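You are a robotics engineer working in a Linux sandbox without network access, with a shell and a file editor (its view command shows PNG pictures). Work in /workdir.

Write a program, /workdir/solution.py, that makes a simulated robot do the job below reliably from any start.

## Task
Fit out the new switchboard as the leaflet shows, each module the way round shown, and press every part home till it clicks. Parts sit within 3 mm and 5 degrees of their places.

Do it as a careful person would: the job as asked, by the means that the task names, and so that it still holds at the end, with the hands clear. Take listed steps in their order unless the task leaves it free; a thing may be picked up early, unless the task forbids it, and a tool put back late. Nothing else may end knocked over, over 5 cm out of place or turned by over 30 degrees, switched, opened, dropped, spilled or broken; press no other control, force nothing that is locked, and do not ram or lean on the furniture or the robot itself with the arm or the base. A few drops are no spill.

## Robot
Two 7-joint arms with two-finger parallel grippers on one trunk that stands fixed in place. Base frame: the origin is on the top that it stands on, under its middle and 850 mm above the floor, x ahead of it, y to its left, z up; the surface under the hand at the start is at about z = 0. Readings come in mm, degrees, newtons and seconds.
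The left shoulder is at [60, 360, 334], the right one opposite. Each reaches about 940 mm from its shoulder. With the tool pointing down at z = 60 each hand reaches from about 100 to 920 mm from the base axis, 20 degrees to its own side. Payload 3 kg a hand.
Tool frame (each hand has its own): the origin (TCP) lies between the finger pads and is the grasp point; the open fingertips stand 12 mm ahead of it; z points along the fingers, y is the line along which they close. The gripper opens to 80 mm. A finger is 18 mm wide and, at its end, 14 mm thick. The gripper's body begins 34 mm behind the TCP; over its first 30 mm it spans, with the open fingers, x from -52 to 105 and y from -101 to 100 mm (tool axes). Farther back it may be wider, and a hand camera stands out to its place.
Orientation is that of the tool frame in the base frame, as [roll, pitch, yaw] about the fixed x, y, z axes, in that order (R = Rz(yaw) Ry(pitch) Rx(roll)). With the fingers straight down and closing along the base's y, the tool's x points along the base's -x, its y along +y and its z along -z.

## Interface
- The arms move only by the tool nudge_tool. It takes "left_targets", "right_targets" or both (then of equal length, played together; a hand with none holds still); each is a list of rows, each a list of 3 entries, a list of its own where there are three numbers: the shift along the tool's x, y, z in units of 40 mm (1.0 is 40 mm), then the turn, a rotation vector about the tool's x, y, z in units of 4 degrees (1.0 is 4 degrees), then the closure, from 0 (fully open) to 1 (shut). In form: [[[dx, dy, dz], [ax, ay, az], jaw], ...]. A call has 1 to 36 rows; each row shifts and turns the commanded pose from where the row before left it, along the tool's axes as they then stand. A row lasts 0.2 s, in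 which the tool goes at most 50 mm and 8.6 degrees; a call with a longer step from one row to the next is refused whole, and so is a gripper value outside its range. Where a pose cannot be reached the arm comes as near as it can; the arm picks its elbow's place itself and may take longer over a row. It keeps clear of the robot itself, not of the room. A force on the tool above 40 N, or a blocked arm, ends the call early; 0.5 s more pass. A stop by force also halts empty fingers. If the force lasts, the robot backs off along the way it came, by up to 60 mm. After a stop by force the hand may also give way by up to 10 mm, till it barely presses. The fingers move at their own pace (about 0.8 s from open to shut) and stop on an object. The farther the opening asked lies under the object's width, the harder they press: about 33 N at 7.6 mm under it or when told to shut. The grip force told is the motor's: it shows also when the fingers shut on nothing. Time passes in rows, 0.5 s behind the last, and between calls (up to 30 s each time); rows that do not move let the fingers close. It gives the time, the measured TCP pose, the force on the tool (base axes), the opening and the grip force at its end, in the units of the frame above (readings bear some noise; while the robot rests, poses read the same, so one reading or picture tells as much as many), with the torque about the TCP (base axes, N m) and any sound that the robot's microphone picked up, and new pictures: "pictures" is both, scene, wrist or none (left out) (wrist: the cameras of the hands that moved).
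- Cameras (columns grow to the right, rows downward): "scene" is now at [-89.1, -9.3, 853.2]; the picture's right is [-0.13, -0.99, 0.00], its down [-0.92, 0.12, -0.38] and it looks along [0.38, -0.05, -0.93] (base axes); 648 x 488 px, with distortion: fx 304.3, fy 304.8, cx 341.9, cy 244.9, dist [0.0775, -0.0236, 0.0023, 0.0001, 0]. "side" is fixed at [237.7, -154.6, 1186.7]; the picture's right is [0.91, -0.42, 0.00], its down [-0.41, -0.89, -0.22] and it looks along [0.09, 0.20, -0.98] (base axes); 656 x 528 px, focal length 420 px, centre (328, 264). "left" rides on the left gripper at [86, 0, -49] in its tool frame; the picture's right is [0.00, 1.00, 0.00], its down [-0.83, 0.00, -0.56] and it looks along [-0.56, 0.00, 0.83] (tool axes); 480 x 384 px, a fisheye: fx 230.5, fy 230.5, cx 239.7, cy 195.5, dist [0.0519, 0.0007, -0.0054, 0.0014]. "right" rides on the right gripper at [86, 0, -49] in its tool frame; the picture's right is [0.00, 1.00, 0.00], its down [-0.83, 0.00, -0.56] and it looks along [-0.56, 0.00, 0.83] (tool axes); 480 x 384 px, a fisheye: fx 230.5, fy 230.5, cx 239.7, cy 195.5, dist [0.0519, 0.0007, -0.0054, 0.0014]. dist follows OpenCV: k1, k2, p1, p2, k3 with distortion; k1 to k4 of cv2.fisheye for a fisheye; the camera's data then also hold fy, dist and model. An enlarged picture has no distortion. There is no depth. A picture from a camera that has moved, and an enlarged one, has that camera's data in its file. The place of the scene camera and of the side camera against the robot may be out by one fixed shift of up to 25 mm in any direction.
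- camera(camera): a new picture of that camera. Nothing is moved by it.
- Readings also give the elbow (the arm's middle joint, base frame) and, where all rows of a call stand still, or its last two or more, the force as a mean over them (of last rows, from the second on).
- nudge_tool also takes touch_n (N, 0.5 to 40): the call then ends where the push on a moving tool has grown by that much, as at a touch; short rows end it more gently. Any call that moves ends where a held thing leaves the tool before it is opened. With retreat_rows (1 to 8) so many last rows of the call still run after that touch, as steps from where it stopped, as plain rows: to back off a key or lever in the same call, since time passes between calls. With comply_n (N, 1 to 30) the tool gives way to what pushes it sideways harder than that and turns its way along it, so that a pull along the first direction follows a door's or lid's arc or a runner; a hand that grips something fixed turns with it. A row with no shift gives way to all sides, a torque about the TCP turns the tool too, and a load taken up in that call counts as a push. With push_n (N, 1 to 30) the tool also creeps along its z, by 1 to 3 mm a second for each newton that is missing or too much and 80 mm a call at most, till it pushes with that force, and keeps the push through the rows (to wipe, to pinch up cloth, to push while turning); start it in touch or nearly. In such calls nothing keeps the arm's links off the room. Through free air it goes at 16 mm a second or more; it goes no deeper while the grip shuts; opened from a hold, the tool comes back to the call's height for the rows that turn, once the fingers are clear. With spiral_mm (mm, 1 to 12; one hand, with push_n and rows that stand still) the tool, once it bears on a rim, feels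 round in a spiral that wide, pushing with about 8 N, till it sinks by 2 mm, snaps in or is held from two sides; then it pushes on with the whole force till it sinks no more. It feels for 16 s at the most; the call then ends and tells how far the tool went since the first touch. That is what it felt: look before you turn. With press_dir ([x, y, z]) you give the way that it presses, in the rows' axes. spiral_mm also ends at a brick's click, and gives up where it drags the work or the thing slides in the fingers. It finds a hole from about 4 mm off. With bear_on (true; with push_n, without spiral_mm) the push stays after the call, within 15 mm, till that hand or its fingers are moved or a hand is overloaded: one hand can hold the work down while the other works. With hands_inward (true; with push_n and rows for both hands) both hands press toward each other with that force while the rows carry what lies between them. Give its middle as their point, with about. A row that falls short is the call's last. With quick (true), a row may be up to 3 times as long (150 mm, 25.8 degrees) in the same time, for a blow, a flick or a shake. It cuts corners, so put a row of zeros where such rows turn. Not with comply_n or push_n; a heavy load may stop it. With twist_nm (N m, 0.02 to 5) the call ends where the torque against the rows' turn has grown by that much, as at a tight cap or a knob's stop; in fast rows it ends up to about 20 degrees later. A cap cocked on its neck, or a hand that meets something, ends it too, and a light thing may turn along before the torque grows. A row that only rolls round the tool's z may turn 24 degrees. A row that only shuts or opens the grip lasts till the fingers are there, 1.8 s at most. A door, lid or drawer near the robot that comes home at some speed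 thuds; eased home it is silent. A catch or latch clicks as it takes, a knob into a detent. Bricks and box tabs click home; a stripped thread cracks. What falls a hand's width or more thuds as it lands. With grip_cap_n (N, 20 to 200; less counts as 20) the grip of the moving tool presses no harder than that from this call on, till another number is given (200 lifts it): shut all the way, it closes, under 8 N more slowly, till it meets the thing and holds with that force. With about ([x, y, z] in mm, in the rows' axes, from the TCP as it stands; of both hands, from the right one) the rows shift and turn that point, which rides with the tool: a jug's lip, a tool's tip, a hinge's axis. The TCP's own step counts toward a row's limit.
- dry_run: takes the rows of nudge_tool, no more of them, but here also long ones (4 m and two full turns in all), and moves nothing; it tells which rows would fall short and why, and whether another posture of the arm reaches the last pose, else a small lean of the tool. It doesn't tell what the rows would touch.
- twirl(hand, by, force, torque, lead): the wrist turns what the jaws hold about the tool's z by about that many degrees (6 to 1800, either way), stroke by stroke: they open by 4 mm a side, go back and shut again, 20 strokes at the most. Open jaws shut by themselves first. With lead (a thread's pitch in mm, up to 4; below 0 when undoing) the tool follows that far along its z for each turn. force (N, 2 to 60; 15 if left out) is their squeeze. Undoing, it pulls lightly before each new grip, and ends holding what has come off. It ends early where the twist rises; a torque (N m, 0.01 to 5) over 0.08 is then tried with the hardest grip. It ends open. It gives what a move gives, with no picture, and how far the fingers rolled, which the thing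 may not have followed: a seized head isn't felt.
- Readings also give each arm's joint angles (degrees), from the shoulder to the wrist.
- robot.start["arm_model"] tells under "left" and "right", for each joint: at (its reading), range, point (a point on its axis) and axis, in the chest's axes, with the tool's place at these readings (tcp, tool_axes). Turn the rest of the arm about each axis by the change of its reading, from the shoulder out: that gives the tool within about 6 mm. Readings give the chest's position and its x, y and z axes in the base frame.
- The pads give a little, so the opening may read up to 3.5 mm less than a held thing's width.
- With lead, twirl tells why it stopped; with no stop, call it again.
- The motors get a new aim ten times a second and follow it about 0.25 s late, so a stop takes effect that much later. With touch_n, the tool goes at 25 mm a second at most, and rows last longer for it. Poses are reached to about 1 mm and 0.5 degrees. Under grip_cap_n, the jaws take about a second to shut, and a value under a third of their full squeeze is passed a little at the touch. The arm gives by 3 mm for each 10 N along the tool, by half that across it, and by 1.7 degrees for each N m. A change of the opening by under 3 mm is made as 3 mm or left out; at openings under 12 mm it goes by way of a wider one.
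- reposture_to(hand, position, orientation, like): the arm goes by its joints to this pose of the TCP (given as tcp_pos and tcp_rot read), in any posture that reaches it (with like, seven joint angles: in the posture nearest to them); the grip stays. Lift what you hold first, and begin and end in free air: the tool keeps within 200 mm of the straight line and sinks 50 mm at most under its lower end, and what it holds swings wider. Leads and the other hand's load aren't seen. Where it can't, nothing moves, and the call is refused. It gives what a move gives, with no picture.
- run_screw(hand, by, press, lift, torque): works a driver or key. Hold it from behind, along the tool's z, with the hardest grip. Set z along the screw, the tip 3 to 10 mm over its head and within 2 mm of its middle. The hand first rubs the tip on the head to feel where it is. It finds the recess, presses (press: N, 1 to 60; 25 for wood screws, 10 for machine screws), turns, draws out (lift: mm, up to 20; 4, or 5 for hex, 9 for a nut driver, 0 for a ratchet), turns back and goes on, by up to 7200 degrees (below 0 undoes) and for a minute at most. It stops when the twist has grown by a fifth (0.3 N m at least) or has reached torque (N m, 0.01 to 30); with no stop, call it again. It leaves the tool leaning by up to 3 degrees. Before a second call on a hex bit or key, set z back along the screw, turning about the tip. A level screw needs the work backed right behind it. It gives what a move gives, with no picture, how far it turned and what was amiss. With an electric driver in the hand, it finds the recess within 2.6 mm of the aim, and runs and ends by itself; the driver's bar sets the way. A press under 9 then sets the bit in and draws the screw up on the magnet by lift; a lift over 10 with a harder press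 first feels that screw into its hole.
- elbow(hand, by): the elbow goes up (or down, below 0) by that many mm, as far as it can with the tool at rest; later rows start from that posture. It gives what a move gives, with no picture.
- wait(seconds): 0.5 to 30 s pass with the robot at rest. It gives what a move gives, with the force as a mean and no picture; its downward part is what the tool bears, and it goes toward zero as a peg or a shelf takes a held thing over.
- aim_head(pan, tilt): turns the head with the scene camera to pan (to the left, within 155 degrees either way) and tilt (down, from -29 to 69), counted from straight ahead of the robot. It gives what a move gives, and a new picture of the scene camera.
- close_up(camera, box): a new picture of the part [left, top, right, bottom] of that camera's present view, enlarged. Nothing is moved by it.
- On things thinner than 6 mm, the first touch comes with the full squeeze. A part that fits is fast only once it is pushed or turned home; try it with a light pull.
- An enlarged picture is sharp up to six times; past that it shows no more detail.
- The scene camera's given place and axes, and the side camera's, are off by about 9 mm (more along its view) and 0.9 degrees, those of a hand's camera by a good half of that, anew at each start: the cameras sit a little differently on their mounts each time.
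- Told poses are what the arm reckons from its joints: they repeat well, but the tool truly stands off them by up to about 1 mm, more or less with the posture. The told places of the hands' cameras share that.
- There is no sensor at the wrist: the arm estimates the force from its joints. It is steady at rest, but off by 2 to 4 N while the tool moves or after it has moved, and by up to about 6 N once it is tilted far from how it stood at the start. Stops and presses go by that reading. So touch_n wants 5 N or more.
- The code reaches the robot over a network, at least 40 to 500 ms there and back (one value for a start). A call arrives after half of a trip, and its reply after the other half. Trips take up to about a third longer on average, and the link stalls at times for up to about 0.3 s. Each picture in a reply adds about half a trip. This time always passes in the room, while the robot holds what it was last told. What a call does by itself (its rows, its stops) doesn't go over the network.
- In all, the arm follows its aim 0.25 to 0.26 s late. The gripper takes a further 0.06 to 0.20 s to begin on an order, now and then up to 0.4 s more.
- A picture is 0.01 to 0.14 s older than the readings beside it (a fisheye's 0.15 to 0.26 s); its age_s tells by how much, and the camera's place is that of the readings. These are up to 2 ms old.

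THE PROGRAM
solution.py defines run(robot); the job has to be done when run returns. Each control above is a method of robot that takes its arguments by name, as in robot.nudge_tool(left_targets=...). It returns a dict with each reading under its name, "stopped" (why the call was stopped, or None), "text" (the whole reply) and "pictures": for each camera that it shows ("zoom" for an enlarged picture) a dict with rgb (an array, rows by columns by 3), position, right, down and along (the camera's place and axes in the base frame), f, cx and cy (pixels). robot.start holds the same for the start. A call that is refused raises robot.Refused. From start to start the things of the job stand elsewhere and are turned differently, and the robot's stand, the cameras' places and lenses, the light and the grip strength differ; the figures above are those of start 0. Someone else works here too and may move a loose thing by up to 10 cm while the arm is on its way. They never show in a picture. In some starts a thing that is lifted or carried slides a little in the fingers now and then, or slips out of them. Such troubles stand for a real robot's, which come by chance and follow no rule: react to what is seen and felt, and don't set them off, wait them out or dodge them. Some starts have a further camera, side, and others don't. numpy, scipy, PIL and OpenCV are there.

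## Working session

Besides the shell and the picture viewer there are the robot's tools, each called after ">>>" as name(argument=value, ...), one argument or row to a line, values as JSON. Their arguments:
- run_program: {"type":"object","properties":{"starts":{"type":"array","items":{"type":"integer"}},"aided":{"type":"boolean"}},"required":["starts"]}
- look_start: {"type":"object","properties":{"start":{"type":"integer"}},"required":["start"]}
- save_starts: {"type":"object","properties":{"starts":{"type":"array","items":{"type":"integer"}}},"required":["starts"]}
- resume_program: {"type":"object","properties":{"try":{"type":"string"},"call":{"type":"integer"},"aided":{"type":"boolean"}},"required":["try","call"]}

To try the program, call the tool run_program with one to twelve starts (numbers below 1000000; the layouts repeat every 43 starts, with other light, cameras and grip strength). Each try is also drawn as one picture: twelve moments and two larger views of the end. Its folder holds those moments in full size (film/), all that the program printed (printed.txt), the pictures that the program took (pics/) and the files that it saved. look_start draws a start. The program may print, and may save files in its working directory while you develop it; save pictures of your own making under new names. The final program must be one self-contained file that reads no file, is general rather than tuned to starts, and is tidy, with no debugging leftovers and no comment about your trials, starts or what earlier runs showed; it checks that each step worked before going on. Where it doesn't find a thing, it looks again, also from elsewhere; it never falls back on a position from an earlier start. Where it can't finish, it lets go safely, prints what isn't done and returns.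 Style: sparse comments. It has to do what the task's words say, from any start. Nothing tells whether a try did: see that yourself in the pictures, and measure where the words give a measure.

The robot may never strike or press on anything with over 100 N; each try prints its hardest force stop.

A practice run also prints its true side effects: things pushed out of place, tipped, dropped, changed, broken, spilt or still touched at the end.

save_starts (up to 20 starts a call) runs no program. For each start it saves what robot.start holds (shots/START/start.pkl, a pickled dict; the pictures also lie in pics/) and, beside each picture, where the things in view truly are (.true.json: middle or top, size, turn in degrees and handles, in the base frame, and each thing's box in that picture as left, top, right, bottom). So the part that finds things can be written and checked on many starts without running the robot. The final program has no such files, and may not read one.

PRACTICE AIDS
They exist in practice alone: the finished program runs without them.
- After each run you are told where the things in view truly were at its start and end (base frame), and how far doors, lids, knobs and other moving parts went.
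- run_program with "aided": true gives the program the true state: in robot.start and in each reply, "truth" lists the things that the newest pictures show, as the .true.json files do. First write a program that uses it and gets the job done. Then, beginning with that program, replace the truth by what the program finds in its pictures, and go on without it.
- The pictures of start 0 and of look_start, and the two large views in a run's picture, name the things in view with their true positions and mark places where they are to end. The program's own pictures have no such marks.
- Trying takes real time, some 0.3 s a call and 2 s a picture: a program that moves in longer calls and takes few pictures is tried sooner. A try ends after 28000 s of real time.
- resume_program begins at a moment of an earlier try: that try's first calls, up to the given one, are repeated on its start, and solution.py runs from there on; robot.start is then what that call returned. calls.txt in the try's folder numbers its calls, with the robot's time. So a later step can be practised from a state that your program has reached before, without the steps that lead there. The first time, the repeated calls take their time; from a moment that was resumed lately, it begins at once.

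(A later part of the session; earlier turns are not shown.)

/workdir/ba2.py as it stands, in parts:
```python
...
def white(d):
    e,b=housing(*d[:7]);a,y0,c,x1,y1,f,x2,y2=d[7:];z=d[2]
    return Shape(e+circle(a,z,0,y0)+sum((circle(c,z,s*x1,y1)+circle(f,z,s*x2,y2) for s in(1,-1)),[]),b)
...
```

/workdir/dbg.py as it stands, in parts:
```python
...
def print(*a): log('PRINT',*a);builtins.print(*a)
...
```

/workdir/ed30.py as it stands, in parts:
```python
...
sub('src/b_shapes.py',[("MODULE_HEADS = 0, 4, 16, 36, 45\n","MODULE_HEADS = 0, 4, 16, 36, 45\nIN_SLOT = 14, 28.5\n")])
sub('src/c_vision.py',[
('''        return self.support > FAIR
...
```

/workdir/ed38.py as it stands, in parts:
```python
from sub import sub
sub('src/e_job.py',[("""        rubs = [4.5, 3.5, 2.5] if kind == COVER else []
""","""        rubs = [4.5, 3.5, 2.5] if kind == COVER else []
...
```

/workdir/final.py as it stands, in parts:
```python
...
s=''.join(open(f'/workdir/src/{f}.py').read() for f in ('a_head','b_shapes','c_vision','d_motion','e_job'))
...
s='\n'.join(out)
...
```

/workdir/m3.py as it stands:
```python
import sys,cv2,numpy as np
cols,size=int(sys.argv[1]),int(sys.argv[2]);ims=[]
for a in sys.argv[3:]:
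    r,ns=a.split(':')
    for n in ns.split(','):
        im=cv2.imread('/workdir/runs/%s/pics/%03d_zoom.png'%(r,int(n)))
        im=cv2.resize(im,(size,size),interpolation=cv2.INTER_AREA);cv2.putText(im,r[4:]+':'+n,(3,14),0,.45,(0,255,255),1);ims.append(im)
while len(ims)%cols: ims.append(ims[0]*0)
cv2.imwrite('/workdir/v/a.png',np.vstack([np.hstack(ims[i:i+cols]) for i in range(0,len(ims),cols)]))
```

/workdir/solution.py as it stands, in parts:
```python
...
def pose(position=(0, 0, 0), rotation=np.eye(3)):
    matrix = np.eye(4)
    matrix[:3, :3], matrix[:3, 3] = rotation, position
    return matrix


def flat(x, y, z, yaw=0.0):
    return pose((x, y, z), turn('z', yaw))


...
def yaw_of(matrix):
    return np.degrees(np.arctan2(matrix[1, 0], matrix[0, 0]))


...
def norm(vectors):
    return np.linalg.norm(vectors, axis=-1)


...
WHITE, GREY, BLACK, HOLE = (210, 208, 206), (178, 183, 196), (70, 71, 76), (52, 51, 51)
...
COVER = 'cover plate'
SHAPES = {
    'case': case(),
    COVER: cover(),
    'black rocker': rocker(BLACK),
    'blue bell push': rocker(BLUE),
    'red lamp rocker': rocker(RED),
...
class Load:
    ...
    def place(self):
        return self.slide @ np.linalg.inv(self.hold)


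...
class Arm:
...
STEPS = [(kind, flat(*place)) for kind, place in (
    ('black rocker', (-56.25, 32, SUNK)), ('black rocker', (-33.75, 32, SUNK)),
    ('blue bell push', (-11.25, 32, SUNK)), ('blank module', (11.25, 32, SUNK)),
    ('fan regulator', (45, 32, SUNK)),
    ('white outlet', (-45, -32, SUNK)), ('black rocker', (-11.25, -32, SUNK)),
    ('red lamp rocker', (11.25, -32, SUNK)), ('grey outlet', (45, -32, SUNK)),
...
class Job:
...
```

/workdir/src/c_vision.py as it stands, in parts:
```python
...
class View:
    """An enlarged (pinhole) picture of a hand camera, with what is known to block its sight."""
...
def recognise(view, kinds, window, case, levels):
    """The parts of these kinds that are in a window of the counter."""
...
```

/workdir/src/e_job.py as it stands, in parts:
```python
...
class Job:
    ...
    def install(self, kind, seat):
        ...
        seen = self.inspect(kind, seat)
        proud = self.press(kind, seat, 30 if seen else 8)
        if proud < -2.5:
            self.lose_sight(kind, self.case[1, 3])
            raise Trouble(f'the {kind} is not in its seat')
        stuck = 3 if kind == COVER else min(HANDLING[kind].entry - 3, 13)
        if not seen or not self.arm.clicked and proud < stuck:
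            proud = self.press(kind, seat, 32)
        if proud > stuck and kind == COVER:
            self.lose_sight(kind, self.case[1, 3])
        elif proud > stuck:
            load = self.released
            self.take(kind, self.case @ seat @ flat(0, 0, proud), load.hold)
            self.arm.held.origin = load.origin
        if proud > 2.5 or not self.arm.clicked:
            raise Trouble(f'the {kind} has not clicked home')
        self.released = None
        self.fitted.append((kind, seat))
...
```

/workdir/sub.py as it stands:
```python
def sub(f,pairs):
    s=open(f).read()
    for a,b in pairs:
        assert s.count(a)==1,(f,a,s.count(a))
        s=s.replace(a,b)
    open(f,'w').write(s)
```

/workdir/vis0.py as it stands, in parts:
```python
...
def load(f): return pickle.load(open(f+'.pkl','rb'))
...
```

```bash
cd /workdir; sed -n '/def approach/,/def lower/p' solution.py; sed -n '/^class Sighting/,/^# ------/p' solution.py | head -130; for f in $(ls runs/075_start223/pics/*zoom.json | sed -n 8,24p); do echo $(basename $f) $(cut -c13-40 $f); done; A=$(ls runs/075_start223/pics/*zoom.png | sed -n 14,21p | xargs -n1 basename | cut -c1-3 | paste -sd,); B=$(ls runs/075_start225/pics/*zoom.png | sed -n '9,11p;$p' | xargs -n1 basename | cut -c1-3 | paste -sd,); ls runs/075_start225/pics/*zoom.png | wc -l; python3 m3.py 4 340 075_start223:$A 075_start225:$B
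```

```text
    def approach(self, kind, seat):
        """Brings the hand over a part of this kind, as a fresh close look shows it; gives the part and the hold."""
        wanted = [kind, *fallen_kinds(kind)]

        def order(option):
            cost, _, part = option
            astray = part.kind in FALLEN or is_over(self.case, part.place)
            return astray != (kind in self.dropped), -part.evidence if astray else cost

        for _ in range(20):
            options = [(*self.choose_hold(part, seat), part) for part in self.seen if part.kind in wanted]
            options = [option for option in options if option[0] < np.inf]
            if not options:
                if not self.searches:
                    break
                self.search(kind, *self.searches.pop(0))
                continue
            _, hold, part = min(options, key=order)
            self.seen = [other for other in self.seen if apart(other.place, part.place) > 30]
            self.reach(self.vantage(part, hold))
            x, y, z = part.place[:3, 3]
            view = self.arm.look(corners(kind, part.place) if kind == COVER else square(x, y, 50, z + 21))
            upset = part.kind in FALLEN or kind in self.dropped
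            for part in self.note(view, wanted if kind == COVER else SMALL_PARTS + wanted[1:] * upset, (x, y, 42)):
                if part.kind in wanted:
                    cost, hold = self.choose_hold(part, seat)
                    ready = cost < np.inf and is_near(self.vantage(part, hold), self.arm.aim, 8)
                    if part.support < GOOD or ready and part.kind in FALLEN and not self.is_solid(part):
                        self.seen.remove(part)
                    elif ready:
                        return part, hold
        raise Trouble(f'no {kind} is to be seen within reach')

    def lower(self, goal, gap):
class Sighting:
    kind: str
    place: np.ndarray
    support: float
    evidence: float

    @property
    def is_likely(self):
        """The many ways to lie make chance matches of a fallen part common, so more must speak for one."""
        if self.kind in FALLEN:
            return self.support > GOOD and self.evidence > min(11, len(SHAPES[self.kind].edges) / 15)
        return self.support > FAIR

    def replaces(self, older):
        return apart(self.place, older.place) < 20 and (self.kind == older.kind or self.evidence > older.evidence)


def weigh(view, kind, place, borne):
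    misfit = colour_misfits(view, SHAPES[kind], place).max()
    return Sighting(kind, place, borne.mean() - 0.06 * misfit, (borne - 0.4).sum() - 4 * misfit)


def is_over(case, place):
    return (np.abs(apply(np.linalg.inv(case), place[:3, 3])[:2]) < (111, 76)).all()


def is_cornered(view, shape, place):
    """Whether the picture bears out a shape's edges in every direction, as a mere straight rim would not."""
    contour = Contour(view, shape, place, 1)
    if not contour.count:
        return False
    return np.linalg.eigvalsh(contour.normals.T * (contour.borne(place) - 0.22) @ contour.normals)[0] > 0


def fit_fallen(view, shape, place):
    """Fits a part that touches the level of its place, at about its shape's tilt."""
    level = place[2, 3]
    for spans in [7, 3, 0, 0, 0, 8], [6, 1, 0, 0, 16, 0], [1, 5, 0, 12, 0, 0], [3, 1, 0, 0, 6, 4]:
        place, _ = fit(view, shape, place, spans, [9, 9, 0.5, 3, 6, 9])
        ray = place[:3, 3] - view.camera[:3, 3]
        place = shifted(place, ray / ray[2] * (level - apply(place, shape.edges)[..., 2].min()))
        if colour_misfits(view, shape, place).max() > 3.5 or tilt_of(place) > 22:
            return place, np.zeros(1)
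    place, borne = fit(view, shape, place, [1, 1, 0, 0, 0, 0], [9, 9, 0.5, 2, 2, 3])
    return place, borne * is_cornered(view, shape, place)


def fit_upright(view, shape, place):
    swing = 0 if shape is SHAPES['knob'] else np.degrees(5 / shape.radius)
    return fit(view, shape, place, [2.5, 2.5, 0, 0, 0, swing], [9, 9, 0, 0, 0, swing])


def small_sightings(view, kind, window, case, levels):
    """Where a small part may be, each in the likeliest of its lookalike turns."""
    shape, method = SHAPES[kind], fit_fallen if kind in FALLEN else fit_upright
    for level in levels:
        if level in IN_SLOT and (kind in FALLEN or shape.top < FACE):
            continue
        for place in likely_places(view, shape, level, window, 7 if window[2] > 50 else 4):
            if is_over(case, place) == (level > TRAY_FLOOR):
                fits = [method(view, shape, place @ flat(0, 0, 0, angle)) for angle in shape.lookalikes]
                yield max((weigh(view, kind, *fitted) for fitted in fits), key=lambda sighting: sighting.evidence)


def shows_through(view, board, case, part):
    """Whether edges of the board are seen where the part would hide them."""
    case, _ = fit(view, board, case, [2, 2, 0, 0, 0, 0], [3, 3, 0, 0, 0, 1])
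    contour = Contour(view, board, case, 1)
    if not contour.count:
        return False
    hidden = ~unblocked(apply(case, contour.points), view.camera[:3, 3], [SHAPES[part.kind].solid(part.place)])
    borne = contour.borne(case)[hidden]
    return len(borne) > 3 and borne.mean() > 0.35


def cover_sightings(view, window, levels):
    """Where the cover may lie, level or askew."""
    for level in (COVER_REST, MODULE_HEADS) if CASE_TOP in levels else (COVER_REST,):
        places = likely_places(view, SHAPES[COVER], level, window, 2)
        for place in places + [flat(*window[:2], level, yaw_of(best)) for best in places[:1]]:
            yield weigh(view, COVER, *fit_freely(view, SHAPES[COVER], place, 4, 7))


def is_same(view, part, likelier):
    """Whether two sightings stand too close, or in the same line of sight, to be two things."""
    eye, (place, blocks) = view.camera[:3, 3], SHAPES[part.kind].solid(part.place)
    rays = apply(place, blocks.mean(1)) - eye
    in_line = not unblocked(eye - rays * eye[2] / rays[:, 2:], eye, [SHAPES[likelier.kind].solid(likelier.place)]).all()
    close = apart(part.place, likelier.place) < (100 if part.kind == COVER else 20)
    return close or in_line and likelier.kind in FALLEN


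def recognise(view, kinds, window, case, levels):
    """The parts of these kinds that are in a window of the counter."""
    sightings = [sighting for kind in kinds for sighting in
                 (cover_sightings(view, window, levels) if kind == COVER
                  else small_sightings(view, kind, window, case, levels))]
    kept = []
    for sighting in sorted(sightings, key=lambda sighting: -sighting.evidence):
        if sighting.is_likely and not any(is_same(view, sighting, other) for other in kept):
            kept.append(sighting)
    return kept


# ---------------------------------------------------------------- arms
050_zoom.json [324.5, 254.2, 121.4], "rig
069_zoom.json [144.4, -33.0, 127.1], "rig
076_zoom.json [145.2, -31.8, 138.4], "rig
111_zoom.json [331.8, 414.2, 107.1], "rig
118_zoom.json [330.5, 334.1, 107.6], "rig
131_zoom.json [431.1, 300.2, 269.3], "rig
132_zoom.json [431.1, 300.1, 269.3], "rig
133_zoom.json [431.1, 300.1, 269.3], "rig
135_zoom.json [431.1, 300.1, 269.3], "rig
137_zoom.json [431.1, 300.1, 269.3], "rig
139_zoom.json [431.1, 300.1, 269.3], "rig
141_zoom.json [431.1, 300.1, 269.3], "rig
143_zoom.json [431.1, 300.1, 269.3], "rig
145_zoom.json [431.1, 300.1, 269.3], "rig
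156_zoom.json [331.0, 334.1, 107.8], "rig
167_zoom.json [431.1, 99.7, 269.0], "righ
168_zoom.json [431.1, 99.7, 269.0], "righ
16
```

View /workdir/v/a.png

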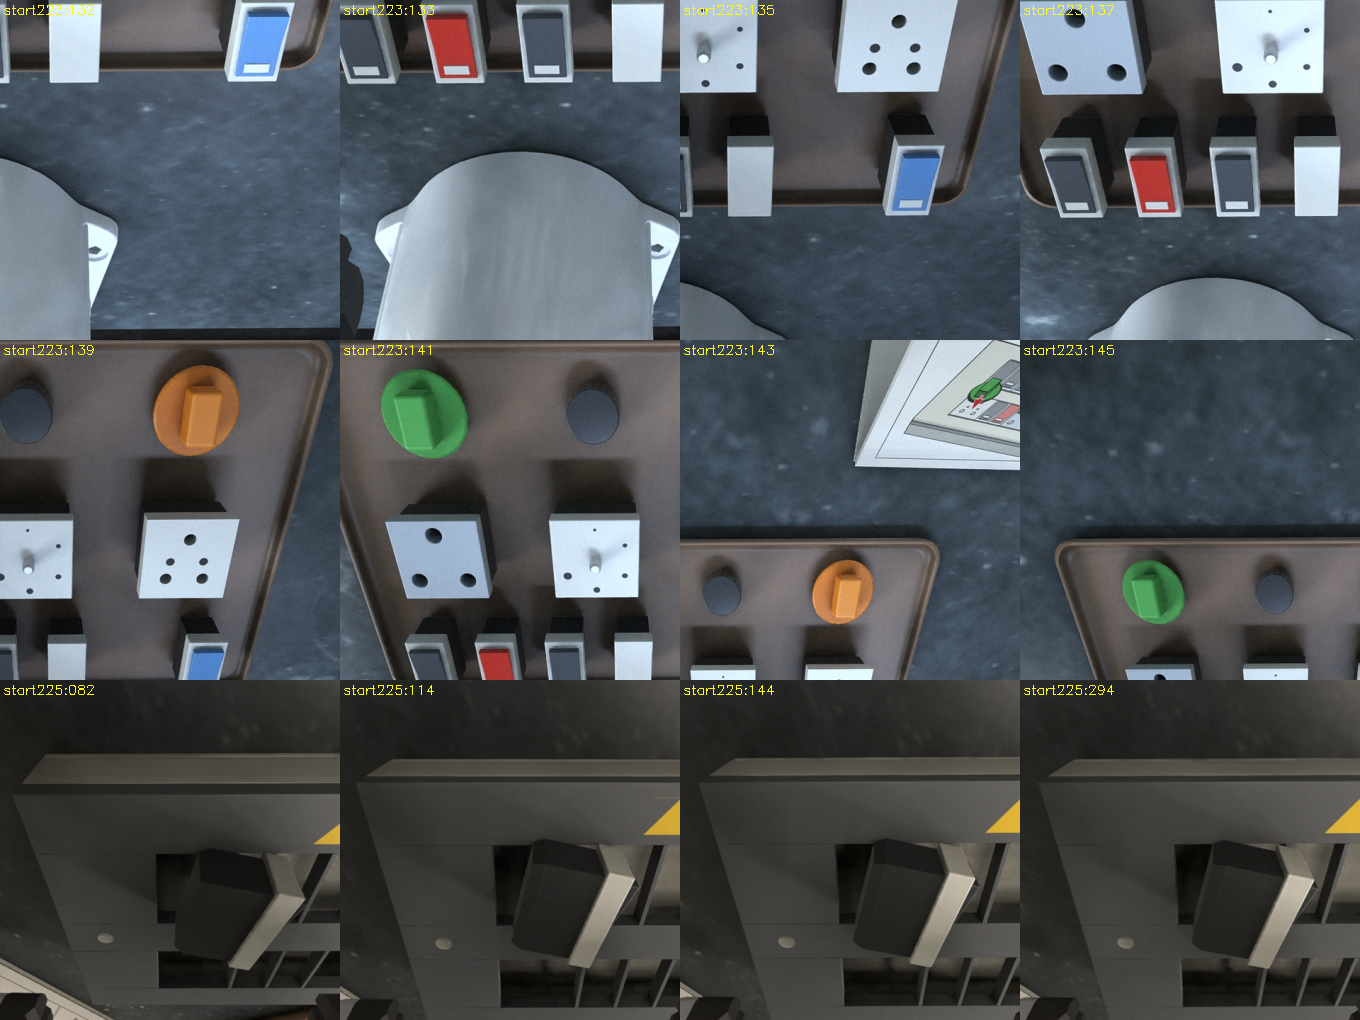

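```bash
cd /workdir && sed -n '/^def colour_misfits/,/^@dataclass/p' solution.py | head -40; grep -n "BLUE\b\|BLACK\b" solution.py | head; sed -n '/^def rocker/,/^def /p' solution.py; sed -n '/^class View/,/def project/p' solution.py; python3 - <<'EOF'
import cv2,glob,json,numpy as np
for n in (50,111,118,156):
    im=cv2.imread(f'runs/075_start223/pics/{n:03d}_zoom.png')[:,:,::-1];h,w=im.shape[:2]
    print(n,im.shape,[im[int(h*f)-3:int(h*f)+3,w//2-3:w//2+3].mean((0,1)).round().tolist() for f in (.5,.56,.62,.68)])
print(len(glob.glob('runs/069_*/v*.pkl')))
EOF
```

```text
def colour_misfits(view, shape, place):
    """How badly the picture shows each of a shape's colours (0 to 9)."""
    spots = apply(place, shape.spots)
    shown = view.shows(spots, [shape.solid(place)])
    if view.shows(spots).mean() < 0.5 or shown.sum() < 2:
        return np.full(1, 9.0)
    seen, wanted = np.log(view.sample(view.project(spots[shown])[None])[0] + 15), np.log(shape.colours[shown] + 15)
    lighter = (seen - wanted).mean(1)
    tint = norm(seen - wanted - lighter[:, None]) / (0.15 + 0.35 * norm(wanted - wanted.mean(1, keepdims=True)))
    shade = (lighter - np.clip(np.median(lighter), -0.35, 0.25)) / 0.45
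    misfit = np.minimum(tint ** 2 + np.minimum(shade ** 2, 4), 9)
    return np.array([misfit[(wanted == colour).all(1)].mean() for colour in np.unique(wanted, axis=0)])


def likely_places(view, shape, level, window, count):
    """The best matches of a shape's upper edges, at any yaw, in a window (x, y, half width) of the counter."""
    middles, ways = shape.edges.mean(1), shape.edges[:, 1] - shape.edges[:, 0]
    upper = (np.abs(ways[:, 2]) < 0.75 * norm(ways)) & shape.is_bare(middles)
    middles, ways = middles[upper], ways[upper]
    cell, rim = (1.5, 27) if shape.radius < 70 else (3, 47)
    size = int(2 * window[2] / cell)
    corner = np.subtract(window[:2], window[2] + rim * cell)
    maps = [view.edge_maps(2 * round(z / 2), corner, (size + 2 * rim,) * 2, cell) for z in level + middles[:, 2]]
    yaws = np.linspace(0, 360, 48 if shape.radius < 70 else 144, endpoint=False)
    scores = np.zeros((len(yaws), size, size), np.float32)
    for index, yaw in enumerate(yaws):
        shifts = np.rint(middles @ turn('z', yaw).T / cell).astype(int) + rim
        directions = np.rint((np.degrees(np.arctan2(ways[:, 1], ways[:, 0])) + yaw) / 22.5).astype(int) % 8
        for clearness, (x, y, _), direction in zip(maps, shifts, directions):
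            scores[index] += clearness[direction][y:y + size, x:x + size]
    best, places = scores.max(0) / len(middles), []
    while len(places) < count and best.max() > 0.3:
        y, x = np.unravel_index(best.argmax(), best.shape)
        places.append(flat(*corner + (np.array([x, y]) + rim) * cell, level, yaws[scores[:, y, x].argmax()]))
        cv2.circle(best, (int(x), int(y)), 8, 0, -1)
    return places


@dataclass(eq=False)
151:WHITE, GREY, BLACK, HOLE = (210, 208, 206), (178, 183, 196), (70, 71, 76), (52, 51, 51)
152:BLUE, RED, GREEN, ORANGE = (96, 138, 195), (198, 58, 45), (90, 166, 82), (222, 133, 58)
220:                 [((-12.3, y, z), BLACK) for y in (-3, 3) for z in (4, 12)])
248:    'black rocker': rocker(BLACK),
249:    'blue bell push': rocker(BLUE),
258:                  [((x, y, 16), BLACK) for x in (-5, 5) for y in (-5, 5)]),
def rocker(colour):
    def sloped(points):
        return np.add(points, np.array(points)[..., 1:2] * [0, 0, 0.077] + [0, 0, 35.55])

    edges = [*sloped(rectangle(16.8, 35.3, 0) + rectangle(11, 5.5, 0.2, y=-12.7)), *rectangle(16.8, 35.3, FACE)]
    spots = [*((sloped((x, y, 0.2)), colour) for x in (-3, 3) for y in (0, 12.7)),
             *((sloped((x, -12.7, 0.2)), WHITE) for x in (-2, 2))]
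    blocks = [block(16.8, 35.3, FACE, 34.2), block(16.8, 5, FACE, 36.5, y=15.1)]
    return module(21.7, WHITE, edges, blocks, spots, (0, 180))


def holed(colour, holes, edges=(), blocks=()):
class View:
    """An enlarged (pinhole) picture of a hand camera, with what is known to block its sight."""

    def __init__(self, picture, told, mount, blockers):
        self.told, self.camera = told, twisted(told, mount)
        self.focal, self.middle = picture['f'], np.array([picture['cx'], picture['cy']])
        self.image = cv2.GaussianBlur(np.asarray(picture['rgb'], np.float32), (0, 0), 0.8)
        self.size = np.array(self.image.shape[1::-1])
        self.blockers, self.maps = blockers, {}

    def project(self, points, camera=None):
50 (480, 480, 3) [[68.0, 77.0, 81.0], [55.0, 63.0, 76.0], [59.0, 69.0, 81.0], [181.0, 198.0, 210.0]]
111 (480, 480, 3) [[75.0, 83.0, 86.0], [26.0, 31.0, 36.0], [64.0, 73.0, 85.0], [176.0, 191.0, 202.0]]
118 (480, 480, 3) [[82.0, 91.0, 94.0], [43.0, 50.0, 59.0], [69.0, 79.0, 93.0], [202.0, 219.0, 233.0]]
156 (480, 480, 3) [[74.0, 83.0, 85.0], [37.0, 43.0, 50.0], [61.0, 70.0, 83.0], [183.0, 198.0, 210.0]]
531
```

```bash
cd /workdir && cat > ed39.py <<'EOF'
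from sub import sub
sub('src/c_vision.py',[("""    tint = norm(seen - wanted - lighter[:, None]) / (0.15""","""    tints, white = seen - wanted - lighter[:, None], (shape.colours[shown] == WHITE).all(1)
    if white.any() and any(shape is SHAPES[kind] for kind in ('black rocker', 'blue bell push')):
        # These two differ in colour alone, so the camera's cast is taken off by their white parts.
        tints -= np.median(tints[white], 0).clip(-0.12, 0.12)
    tint = norm(tints) / (0.15""")])
sub('src/e_job.py',[("""        if proud > stuck and kind == COVER:
""","""        toppled = not seen and not self.arm.clicked and 2.5 < proud <= stuck
        if toppled or proud > stuck and kind == COVER:
""")])
EOF
python3 ed39.py && python3 final.py && cp solution.py final_076.py && diff final_075.py solution.py; cat > t223.py <<'EOF'
import os;os.environ['OMP_NUM_THREADS']='1'
import glob,pickle,json,cv2,numpy as np,final_075 as A,final_076 as B
from multiprocessing import Pool
def go(f):
    if f.endswith('pkl'): p=pickle.load(open(f,'rb'))
    else:
        p=json.load(open(f+'.json'));p['rgb']=cv2.imread(f+'.png')[:,:,::-1].copy()
        p.update(told=A.pose(p['position'],A.Rotation.from_matrix(np.c_[p['right'],p['down'],p['along']]).as_matrix()),mount=np.zeros(6),blockers=[])
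    c=p['told'];m=c[:3,3]-c[:3,2]*(c[2,3]-25)/c[2,2]
    if not(c[2,3]<135 and m[1]>160 and m[0]<275): return
    o=[]
    for S in A,B:
        v=S.View(p,p['told'],p['mount'],p['blockers'])
        o.append(sorted((round(s.place[1,3]),s.kind[:5],round(S.yaw_of(s.place)/90),round(float(s.support),2)) for s in S.recognise(v,['black rocker','blue bell push','red lamp rocker','blank module'],(238,m[1],42),S.flat(250,-100,0),[4])))
    return f,o
fs=[f'runs/075_start223/pics/{n:03d}_zoom' for n in (50,111,118,156)]+sorted(glob.glob('runs/069_*/v*.pkl'))
with Pool() as P: R=[r for r in P.map(go,fs,2) if r]
d=[]
for f,(a,b) in R:
    same=[x[1:3] for x in a]==[x[1:3] for x in b]
    if '223' in f or not same: print(f,a,b)
    else: d+=[y[3]-x[3] for x,y in zip(a,b)]
print(len(R),min(d),max(d))
EOF
timeout 70 python3 t223.py
```

```text
undefined set()
unused set()
unused attrs set()
1587 lines; longest 120 ; over 125: 0
463c463,467
<     tint = norm(seen - wanted - lighter[:, None]) / (0.15 + 0.35 * norm(wanted - wanted.mean(1, keepdims=True)))
---
>     tints, white = seen - wanted - lighter[:, None], (shape.colours[shown] == WHITE).all(1)
>     if white.any() and any(shape is SHAPES[kind] for kind in ('black rocker', 'blue bell push')):
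>         # These two differ in colour alone, so the camera's cast is taken off by their white parts.
>         tints -= np.median(tints[white], 0).clip(-0.12, 0.12)
>     tint = norm(tints) / (0.15 + 0.35 * norm(wanted - wanted.mean(1, keepdims=True)))
1527c1531,1532
<         if proud > stuck and kind == COVER:
---
>         toppled = not seen and not self.arm.clicked and 2.5 < proud <= stuck
>         if toppled or proud > stuck and kind == COVER:
runs/075_start223/pics/050_zoom [(210, 'blue ', -1, 0.36), (251, 'blue ', -1, 0.46), (294, 'blank', 1, 0.6)] [(210, 'blue ', -1, 0.44), (251, 'black', -1, 0.48), (294, 'blank', 1, 0.6)]
runs/075_start223/pics/111_zoom [(413, 'blank', 1, 0.47)] [(413, 'blank', 1, 0.47)]
runs/075_start223/pics/118_zoom [(332, 'blank', -1, 0.35), (373, 'red l', -1, 0.41)] [(332, 'black', -1, 0.36), (373, 'red l', -1, 0.41)]
runs/075_start223/pics/156_zoom [(333, 'blank', -1, 0.33), (374, 'red l', -1, 0.38)] [(332, 'black', -1, 0.36), (374, 'red l', -1, 0.38)]
62 0.0 0.020000000000000018
```

```bash
cd /workdir && cat final_076.py - > solution.py <<'EOF'


import time as _t
def run(robot):
    t0=_t.time();keep=Arm.listen
    def listen(self,reply):
        if _t.time()-t0>540 or reply.get('time',0)>620: raise RuntimeError('deliberate end of shortened test: time cap')
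        return keep(self,reply)
    Arm.listen=listen
    for name in 'lose_sight','stand_up','take':
        def w(self,*a,_f=getattr(Job,name),_n=name):
            print(_n,getattr(a[0],'kind',a[0]),self.arm.reply['time']);return _f(self,*a)
        setattr(Job,name,w)
    del STEPS[3:]
    Job(robot).run()
    raise RuntimeError('deliberate end of shortened test')
EOF
python3 -m py_compile solution.py
```

```text
(no output)
```

>>> run_program(
  starts=[223,225],
  aided=true,
)

```text
start 223: the program crashed; ended at 346 s after 73 calls; force stops 0; side effects: none; picture: runs/076_start223/film.png
truly, at the start (base frame, mm): switchboard case middle [221.0, -140.0, 18.0], turned 10.0 degrees; black rocker middle [239.0, 335.0, 23.0], turned -90.0 degrees; black rocker middle [239.0, 415.0, 23.0], turned -90.0 degrees; blue bell push middle [239.0, 215.0, 23.0], turned -90.0 degrees; blank module middle [239.0, 295.0, 21.0], turned -90.0 degrees; fan regulator middle [313.0, 315.0, 25.0], turned -90.0 degrees; white outlet module middle [313.0, 235.0, 21.0], turned -90.0 degrees; black rocker middle [239.0, 255.0, 23.0], turned -90.0 degrees; red lamp rocker middle [239.0, 375.0, 23.0], turned -90.0 degrees; grey outlet module middle [313.0, 395.0, 21.0], turned -90.0 degrees; black fan knob middle [379.0, 315.0, 12.0], turned -90.0 degrees; green safety cap middle [379.0, 395.0, 17.0], turned -90.0 degrees; cover plate middle [314.0, -394.0, 20.0], turned -90.0 degrees; orange safety cap middle [379.0, 235.0, 17.0], turned -90.0 degrees; sink light switch middle [638.0, 350.0, 268.0], turned to -7.0 degrees (shut -7.0, open 7.0); ceiling light switch middle [638.0, 374.0, 265.0], turned to 7.0 degrees (shut -7.0, open 7.0)
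truly, at the end (base frame, mm): switchboard case middle [221.0, -140.0, 18.0], turned 10.0 degrees; black rocker middle [239.0, 335.0, 23.0], turned -90.0 degrees; black rocker middle [239.0, 415.0, 23.0], turned -90.0 degrees; blue bell push middle [239.0, 215.0, 23.0], turned -90.0 degrees; blank module middle [239.0, 295.0, 21.0], turned -90.0 degrees; fan regulator middle [313.0, 315.0, 25.0], turned -90.0 degrees; white outlet module middle [313.0, 235.0, 21.0], turned -90.0 degrees; black rocker middle [160.0, -116.0, 44.0], turned 10.0 degrees; red lamp rocker middle [239.0, 375.0, 23.0], turned -90.0 degrees; grey outlet module middle [313.0, 395.0, 21.0], turned -90.0 degrees; black fan knob middle [379.0, 315.0, 12.0], turned -90.0 degrees; green safety cap middle [379.0, 395.0, 17.0], turned -90.0 degrees; cover plate middle [314.0, -394.0, 20.0], turned -90.0 degrees; orange safety cap middle [379.0, 235.0, 17.0], turned -90.0 degrees; red tray middle [314.0, -394.0, 8.0], turned -90.0 degrees; baby bottle middle [563.0, -384.0, 46.0], turned -88.0 degrees
truly, parts that move: sink light switch turns from -7 (shut) to 7 (open) degrees: -7 at the start, -7 to -7 on the way, -7 at the end; ceiling light switch turns from -7 (shut) to 7 (open) degrees: 7 at the start, 7 to 7 on the way, 7 at the end; right socket switch turns from -7 (shut) to 7 (open) degrees: -7 at the start, -7 to -7 on the way, -7 at the end; left socket switch turns from -7 (shut) to 7 (open) degrees: -7 at the start, -7 to -7 on the way, -7 at the end; kettle lid turns from 0 (shut) to 80 (open) degrees: -0 at the start, -0 to -0 on the way, -0 at the end
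take black rocker 92.1
travel: the part slipped out of the fingers
install: the black rocker has not come to its seat
lose_sight black rocker 121.9
Traceback (most recent call last):
  File "solution.py", line 1601, in run
    Job(robot).run()
    ~~~~~~~~~~~~~~^^
  File "solution.py", line 1570, in run
    if self.attempt(self.install, kind, seat):
       ~~~~~~~~~~~~^^^^^^^^^^^^^^^^^^^^^^^^^^
  File "solution.py", line 1560, in attempt
    action(*arguments)
    ~~~~~~^^^^^^^^^^^^
  File "solution.py", line 1521, in install
    self.fetch(kind, seat)
    ~~~~~~~~~~^^^^^^^^^^^^
  File "solution.py", line 1368, in fetch
    part, hold = self.approach(kind, seat)
                 ~~~~~~~~~~~~~^^^^^^^^^^^^
  File "solution.py", line 1277, in approach
    self.search(kind, *self.searches.pop(0))
    ~~~~~~~~~~~^^^^^^^^^^^^^^^^^^^^^^^^^^^^^
  File "solution.py", line 1139, in search
    self.note(self.arm.look(square(x, y, 75, 20)), SMALL_PARTS + fallen_kinds(kind), (x, y, 55), CLEAR)
              ~~~~~~~~~~~~~^^^^^^^^^^^^^^^^^^^^^^
  File "solution.py", line 974, in look
    picture = self.listen(self.robot.close_up(camera=self.side, box=box))['pictures']['zoom']
              ~~~~~~~~~~~^^^^^^^^^^^^^^^^^^^^^^^^^^^^^^^^^^^^^^^^^^^^^^^^
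  File "solution.py", line 1593, in listen
    if _t.time()-t0>540 or reply.get('time',0)>620: raise RuntimeError('deliberate end of shortened test: time cap')
                                                    ^^^^^^^^^^^^^^^^^^^^^^^^^^^^^^^^^^^^^^^^^^^^^^^^^^^^^^^^^^^^^^^^
RuntimeError: deliberate end of shortened test: time cap

start 225: the program crashed; ended at 349 s after 194 calls; force stops 0; side effects: none; picture: runs/076_start225/film.png
truly, at the start (base frame, mm): switchboard case middle [253.0, 13.0, 18.0], turned 146.0 degrees; black rocker middle [233.0, 347.0, 23.0], turned -91.0 degrees; black rocker middle [234.0, 427.0, 23.0], turned -91.0 degrees; blue bell push middle [232.0, 227.0, 23.0], turned -91.0 degrees; blank module middle [232.0, 307.0, 21.0], turned -91.0 degrees; fan regulator middle [307.0, 327.0, 25.0], turned -91.0 degrees; white outlet module middle [306.0, 247.0, 21.0], turned -91.0 degrees; black rocker middle [232.0, 267.0, 23.0], turned -91.0 degrees; red lamp rocker middle [233.0, 387.0, 23.0], turned -91.0 degrees; grey outlet module middle [307.0, 407.0, 21.0], turned -91.0 degrees; black fan knob middle [373.0, 326.0, 12.0], turned -91.0 degrees; green safety cap middle [373.0, 406.0, 17.0], turned -91.0 degrees; cover plate middle [283.0, -383.0, 20.0], turned -82.0 degrees; orange safety cap middle [372.0, 246.0, 17.0], turned -91.0 degrees; ceiling light switch middle [638.0, 374.0, 265.0], turned to 7.0 degrees (shut -7.0, open 7.0); sink light switch middle [638.0, 350.0, 268.0], turned to -7.0 degrees (shut -7.0, open 7.0)
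truly, at the end (base frame, mm): switchboard case middle [252.0, 12.0, 18.0], turned 146.0 degrees; black rocker middle [262.0, -34.0, 31.0], turned 146.0 degrees; black rocker middle [280.0, -47.0, 31.0], turned 146.0 degrees; blue bell push middle [243.0, -21.0, 31.0], turned 146.0 degrees; blank module middle [232.0, 307.0, 21.0], turned -91.0 degrees; fan regulator middle [307.0, 327.0, 25.0], turned -91.0 degrees; white outlet module middle [306.0, 247.0, 21.0], turned -91.0 degrees; black rocker middle [232.0, 267.0, 23.0], turned -91.0 degrees; red lamp rocker middle [233.0, 387.0, 23.0], turned -91.0 degrees; grey outlet module middle [307.0, 407.0, 21.0], turned -91.0 degrees; black fan knob middle [373.0, 326.0, 12.0], turned -91.0 degrees; green safety cap middle [373.0, 406.0, 17.0], turned -91.0 degrees; cover plate middle [283.0, -383.0, 20.0], turned -82.0 degrees; orange safety cap middle [372.0, 246.0, 17.0], turned -91.0 degrees; kettle lid middle [421.0, -710.0, 185.0], turned to -0.0 degrees (shut 0.0, open 80.0); ceiling light switch middle [638.0, 374.0, 265.0], turned to 7.0 degrees (shut -7.0, open 7.0)
truly, parts that move: ceiling light switch turns from -7 (shut) to 7 (open) degrees: 7 at the start, 7 to 7 on the way, 7 at the end; sink light switch turns from -7 (shut) to 7 (open) degrees: -7 at the start, -7 to -7 on the way, -7 at the end; right socket switch turns from -7 (shut) to 7 (open) degrees: -7 at the start, -7 to -7 on the way, -7 at the end; kettle lid turns from 0 (shut) to 80 (open) degrees: -0 at the start, -0 to -0 on the way, -0 at the end
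take black rocker 94.0
take black rocker 179.4
take blue bell push 275.0
Every part has clicked home.
Traceback (most recent call last):
  File "solution.py", line 1602, in run
    raise RuntimeError('deliberate end of shortened test')
RuntimeError: deliberate end of shortened test
```

```bash
cd /workdir && cp final_076.py solution.py && python3 -m py_compile solution.py && tail -4 solution.py; grep -c "truth\|pickle\|open(" solution.py
```

```text
def run(robot):
    Job(robot).run()
0
```

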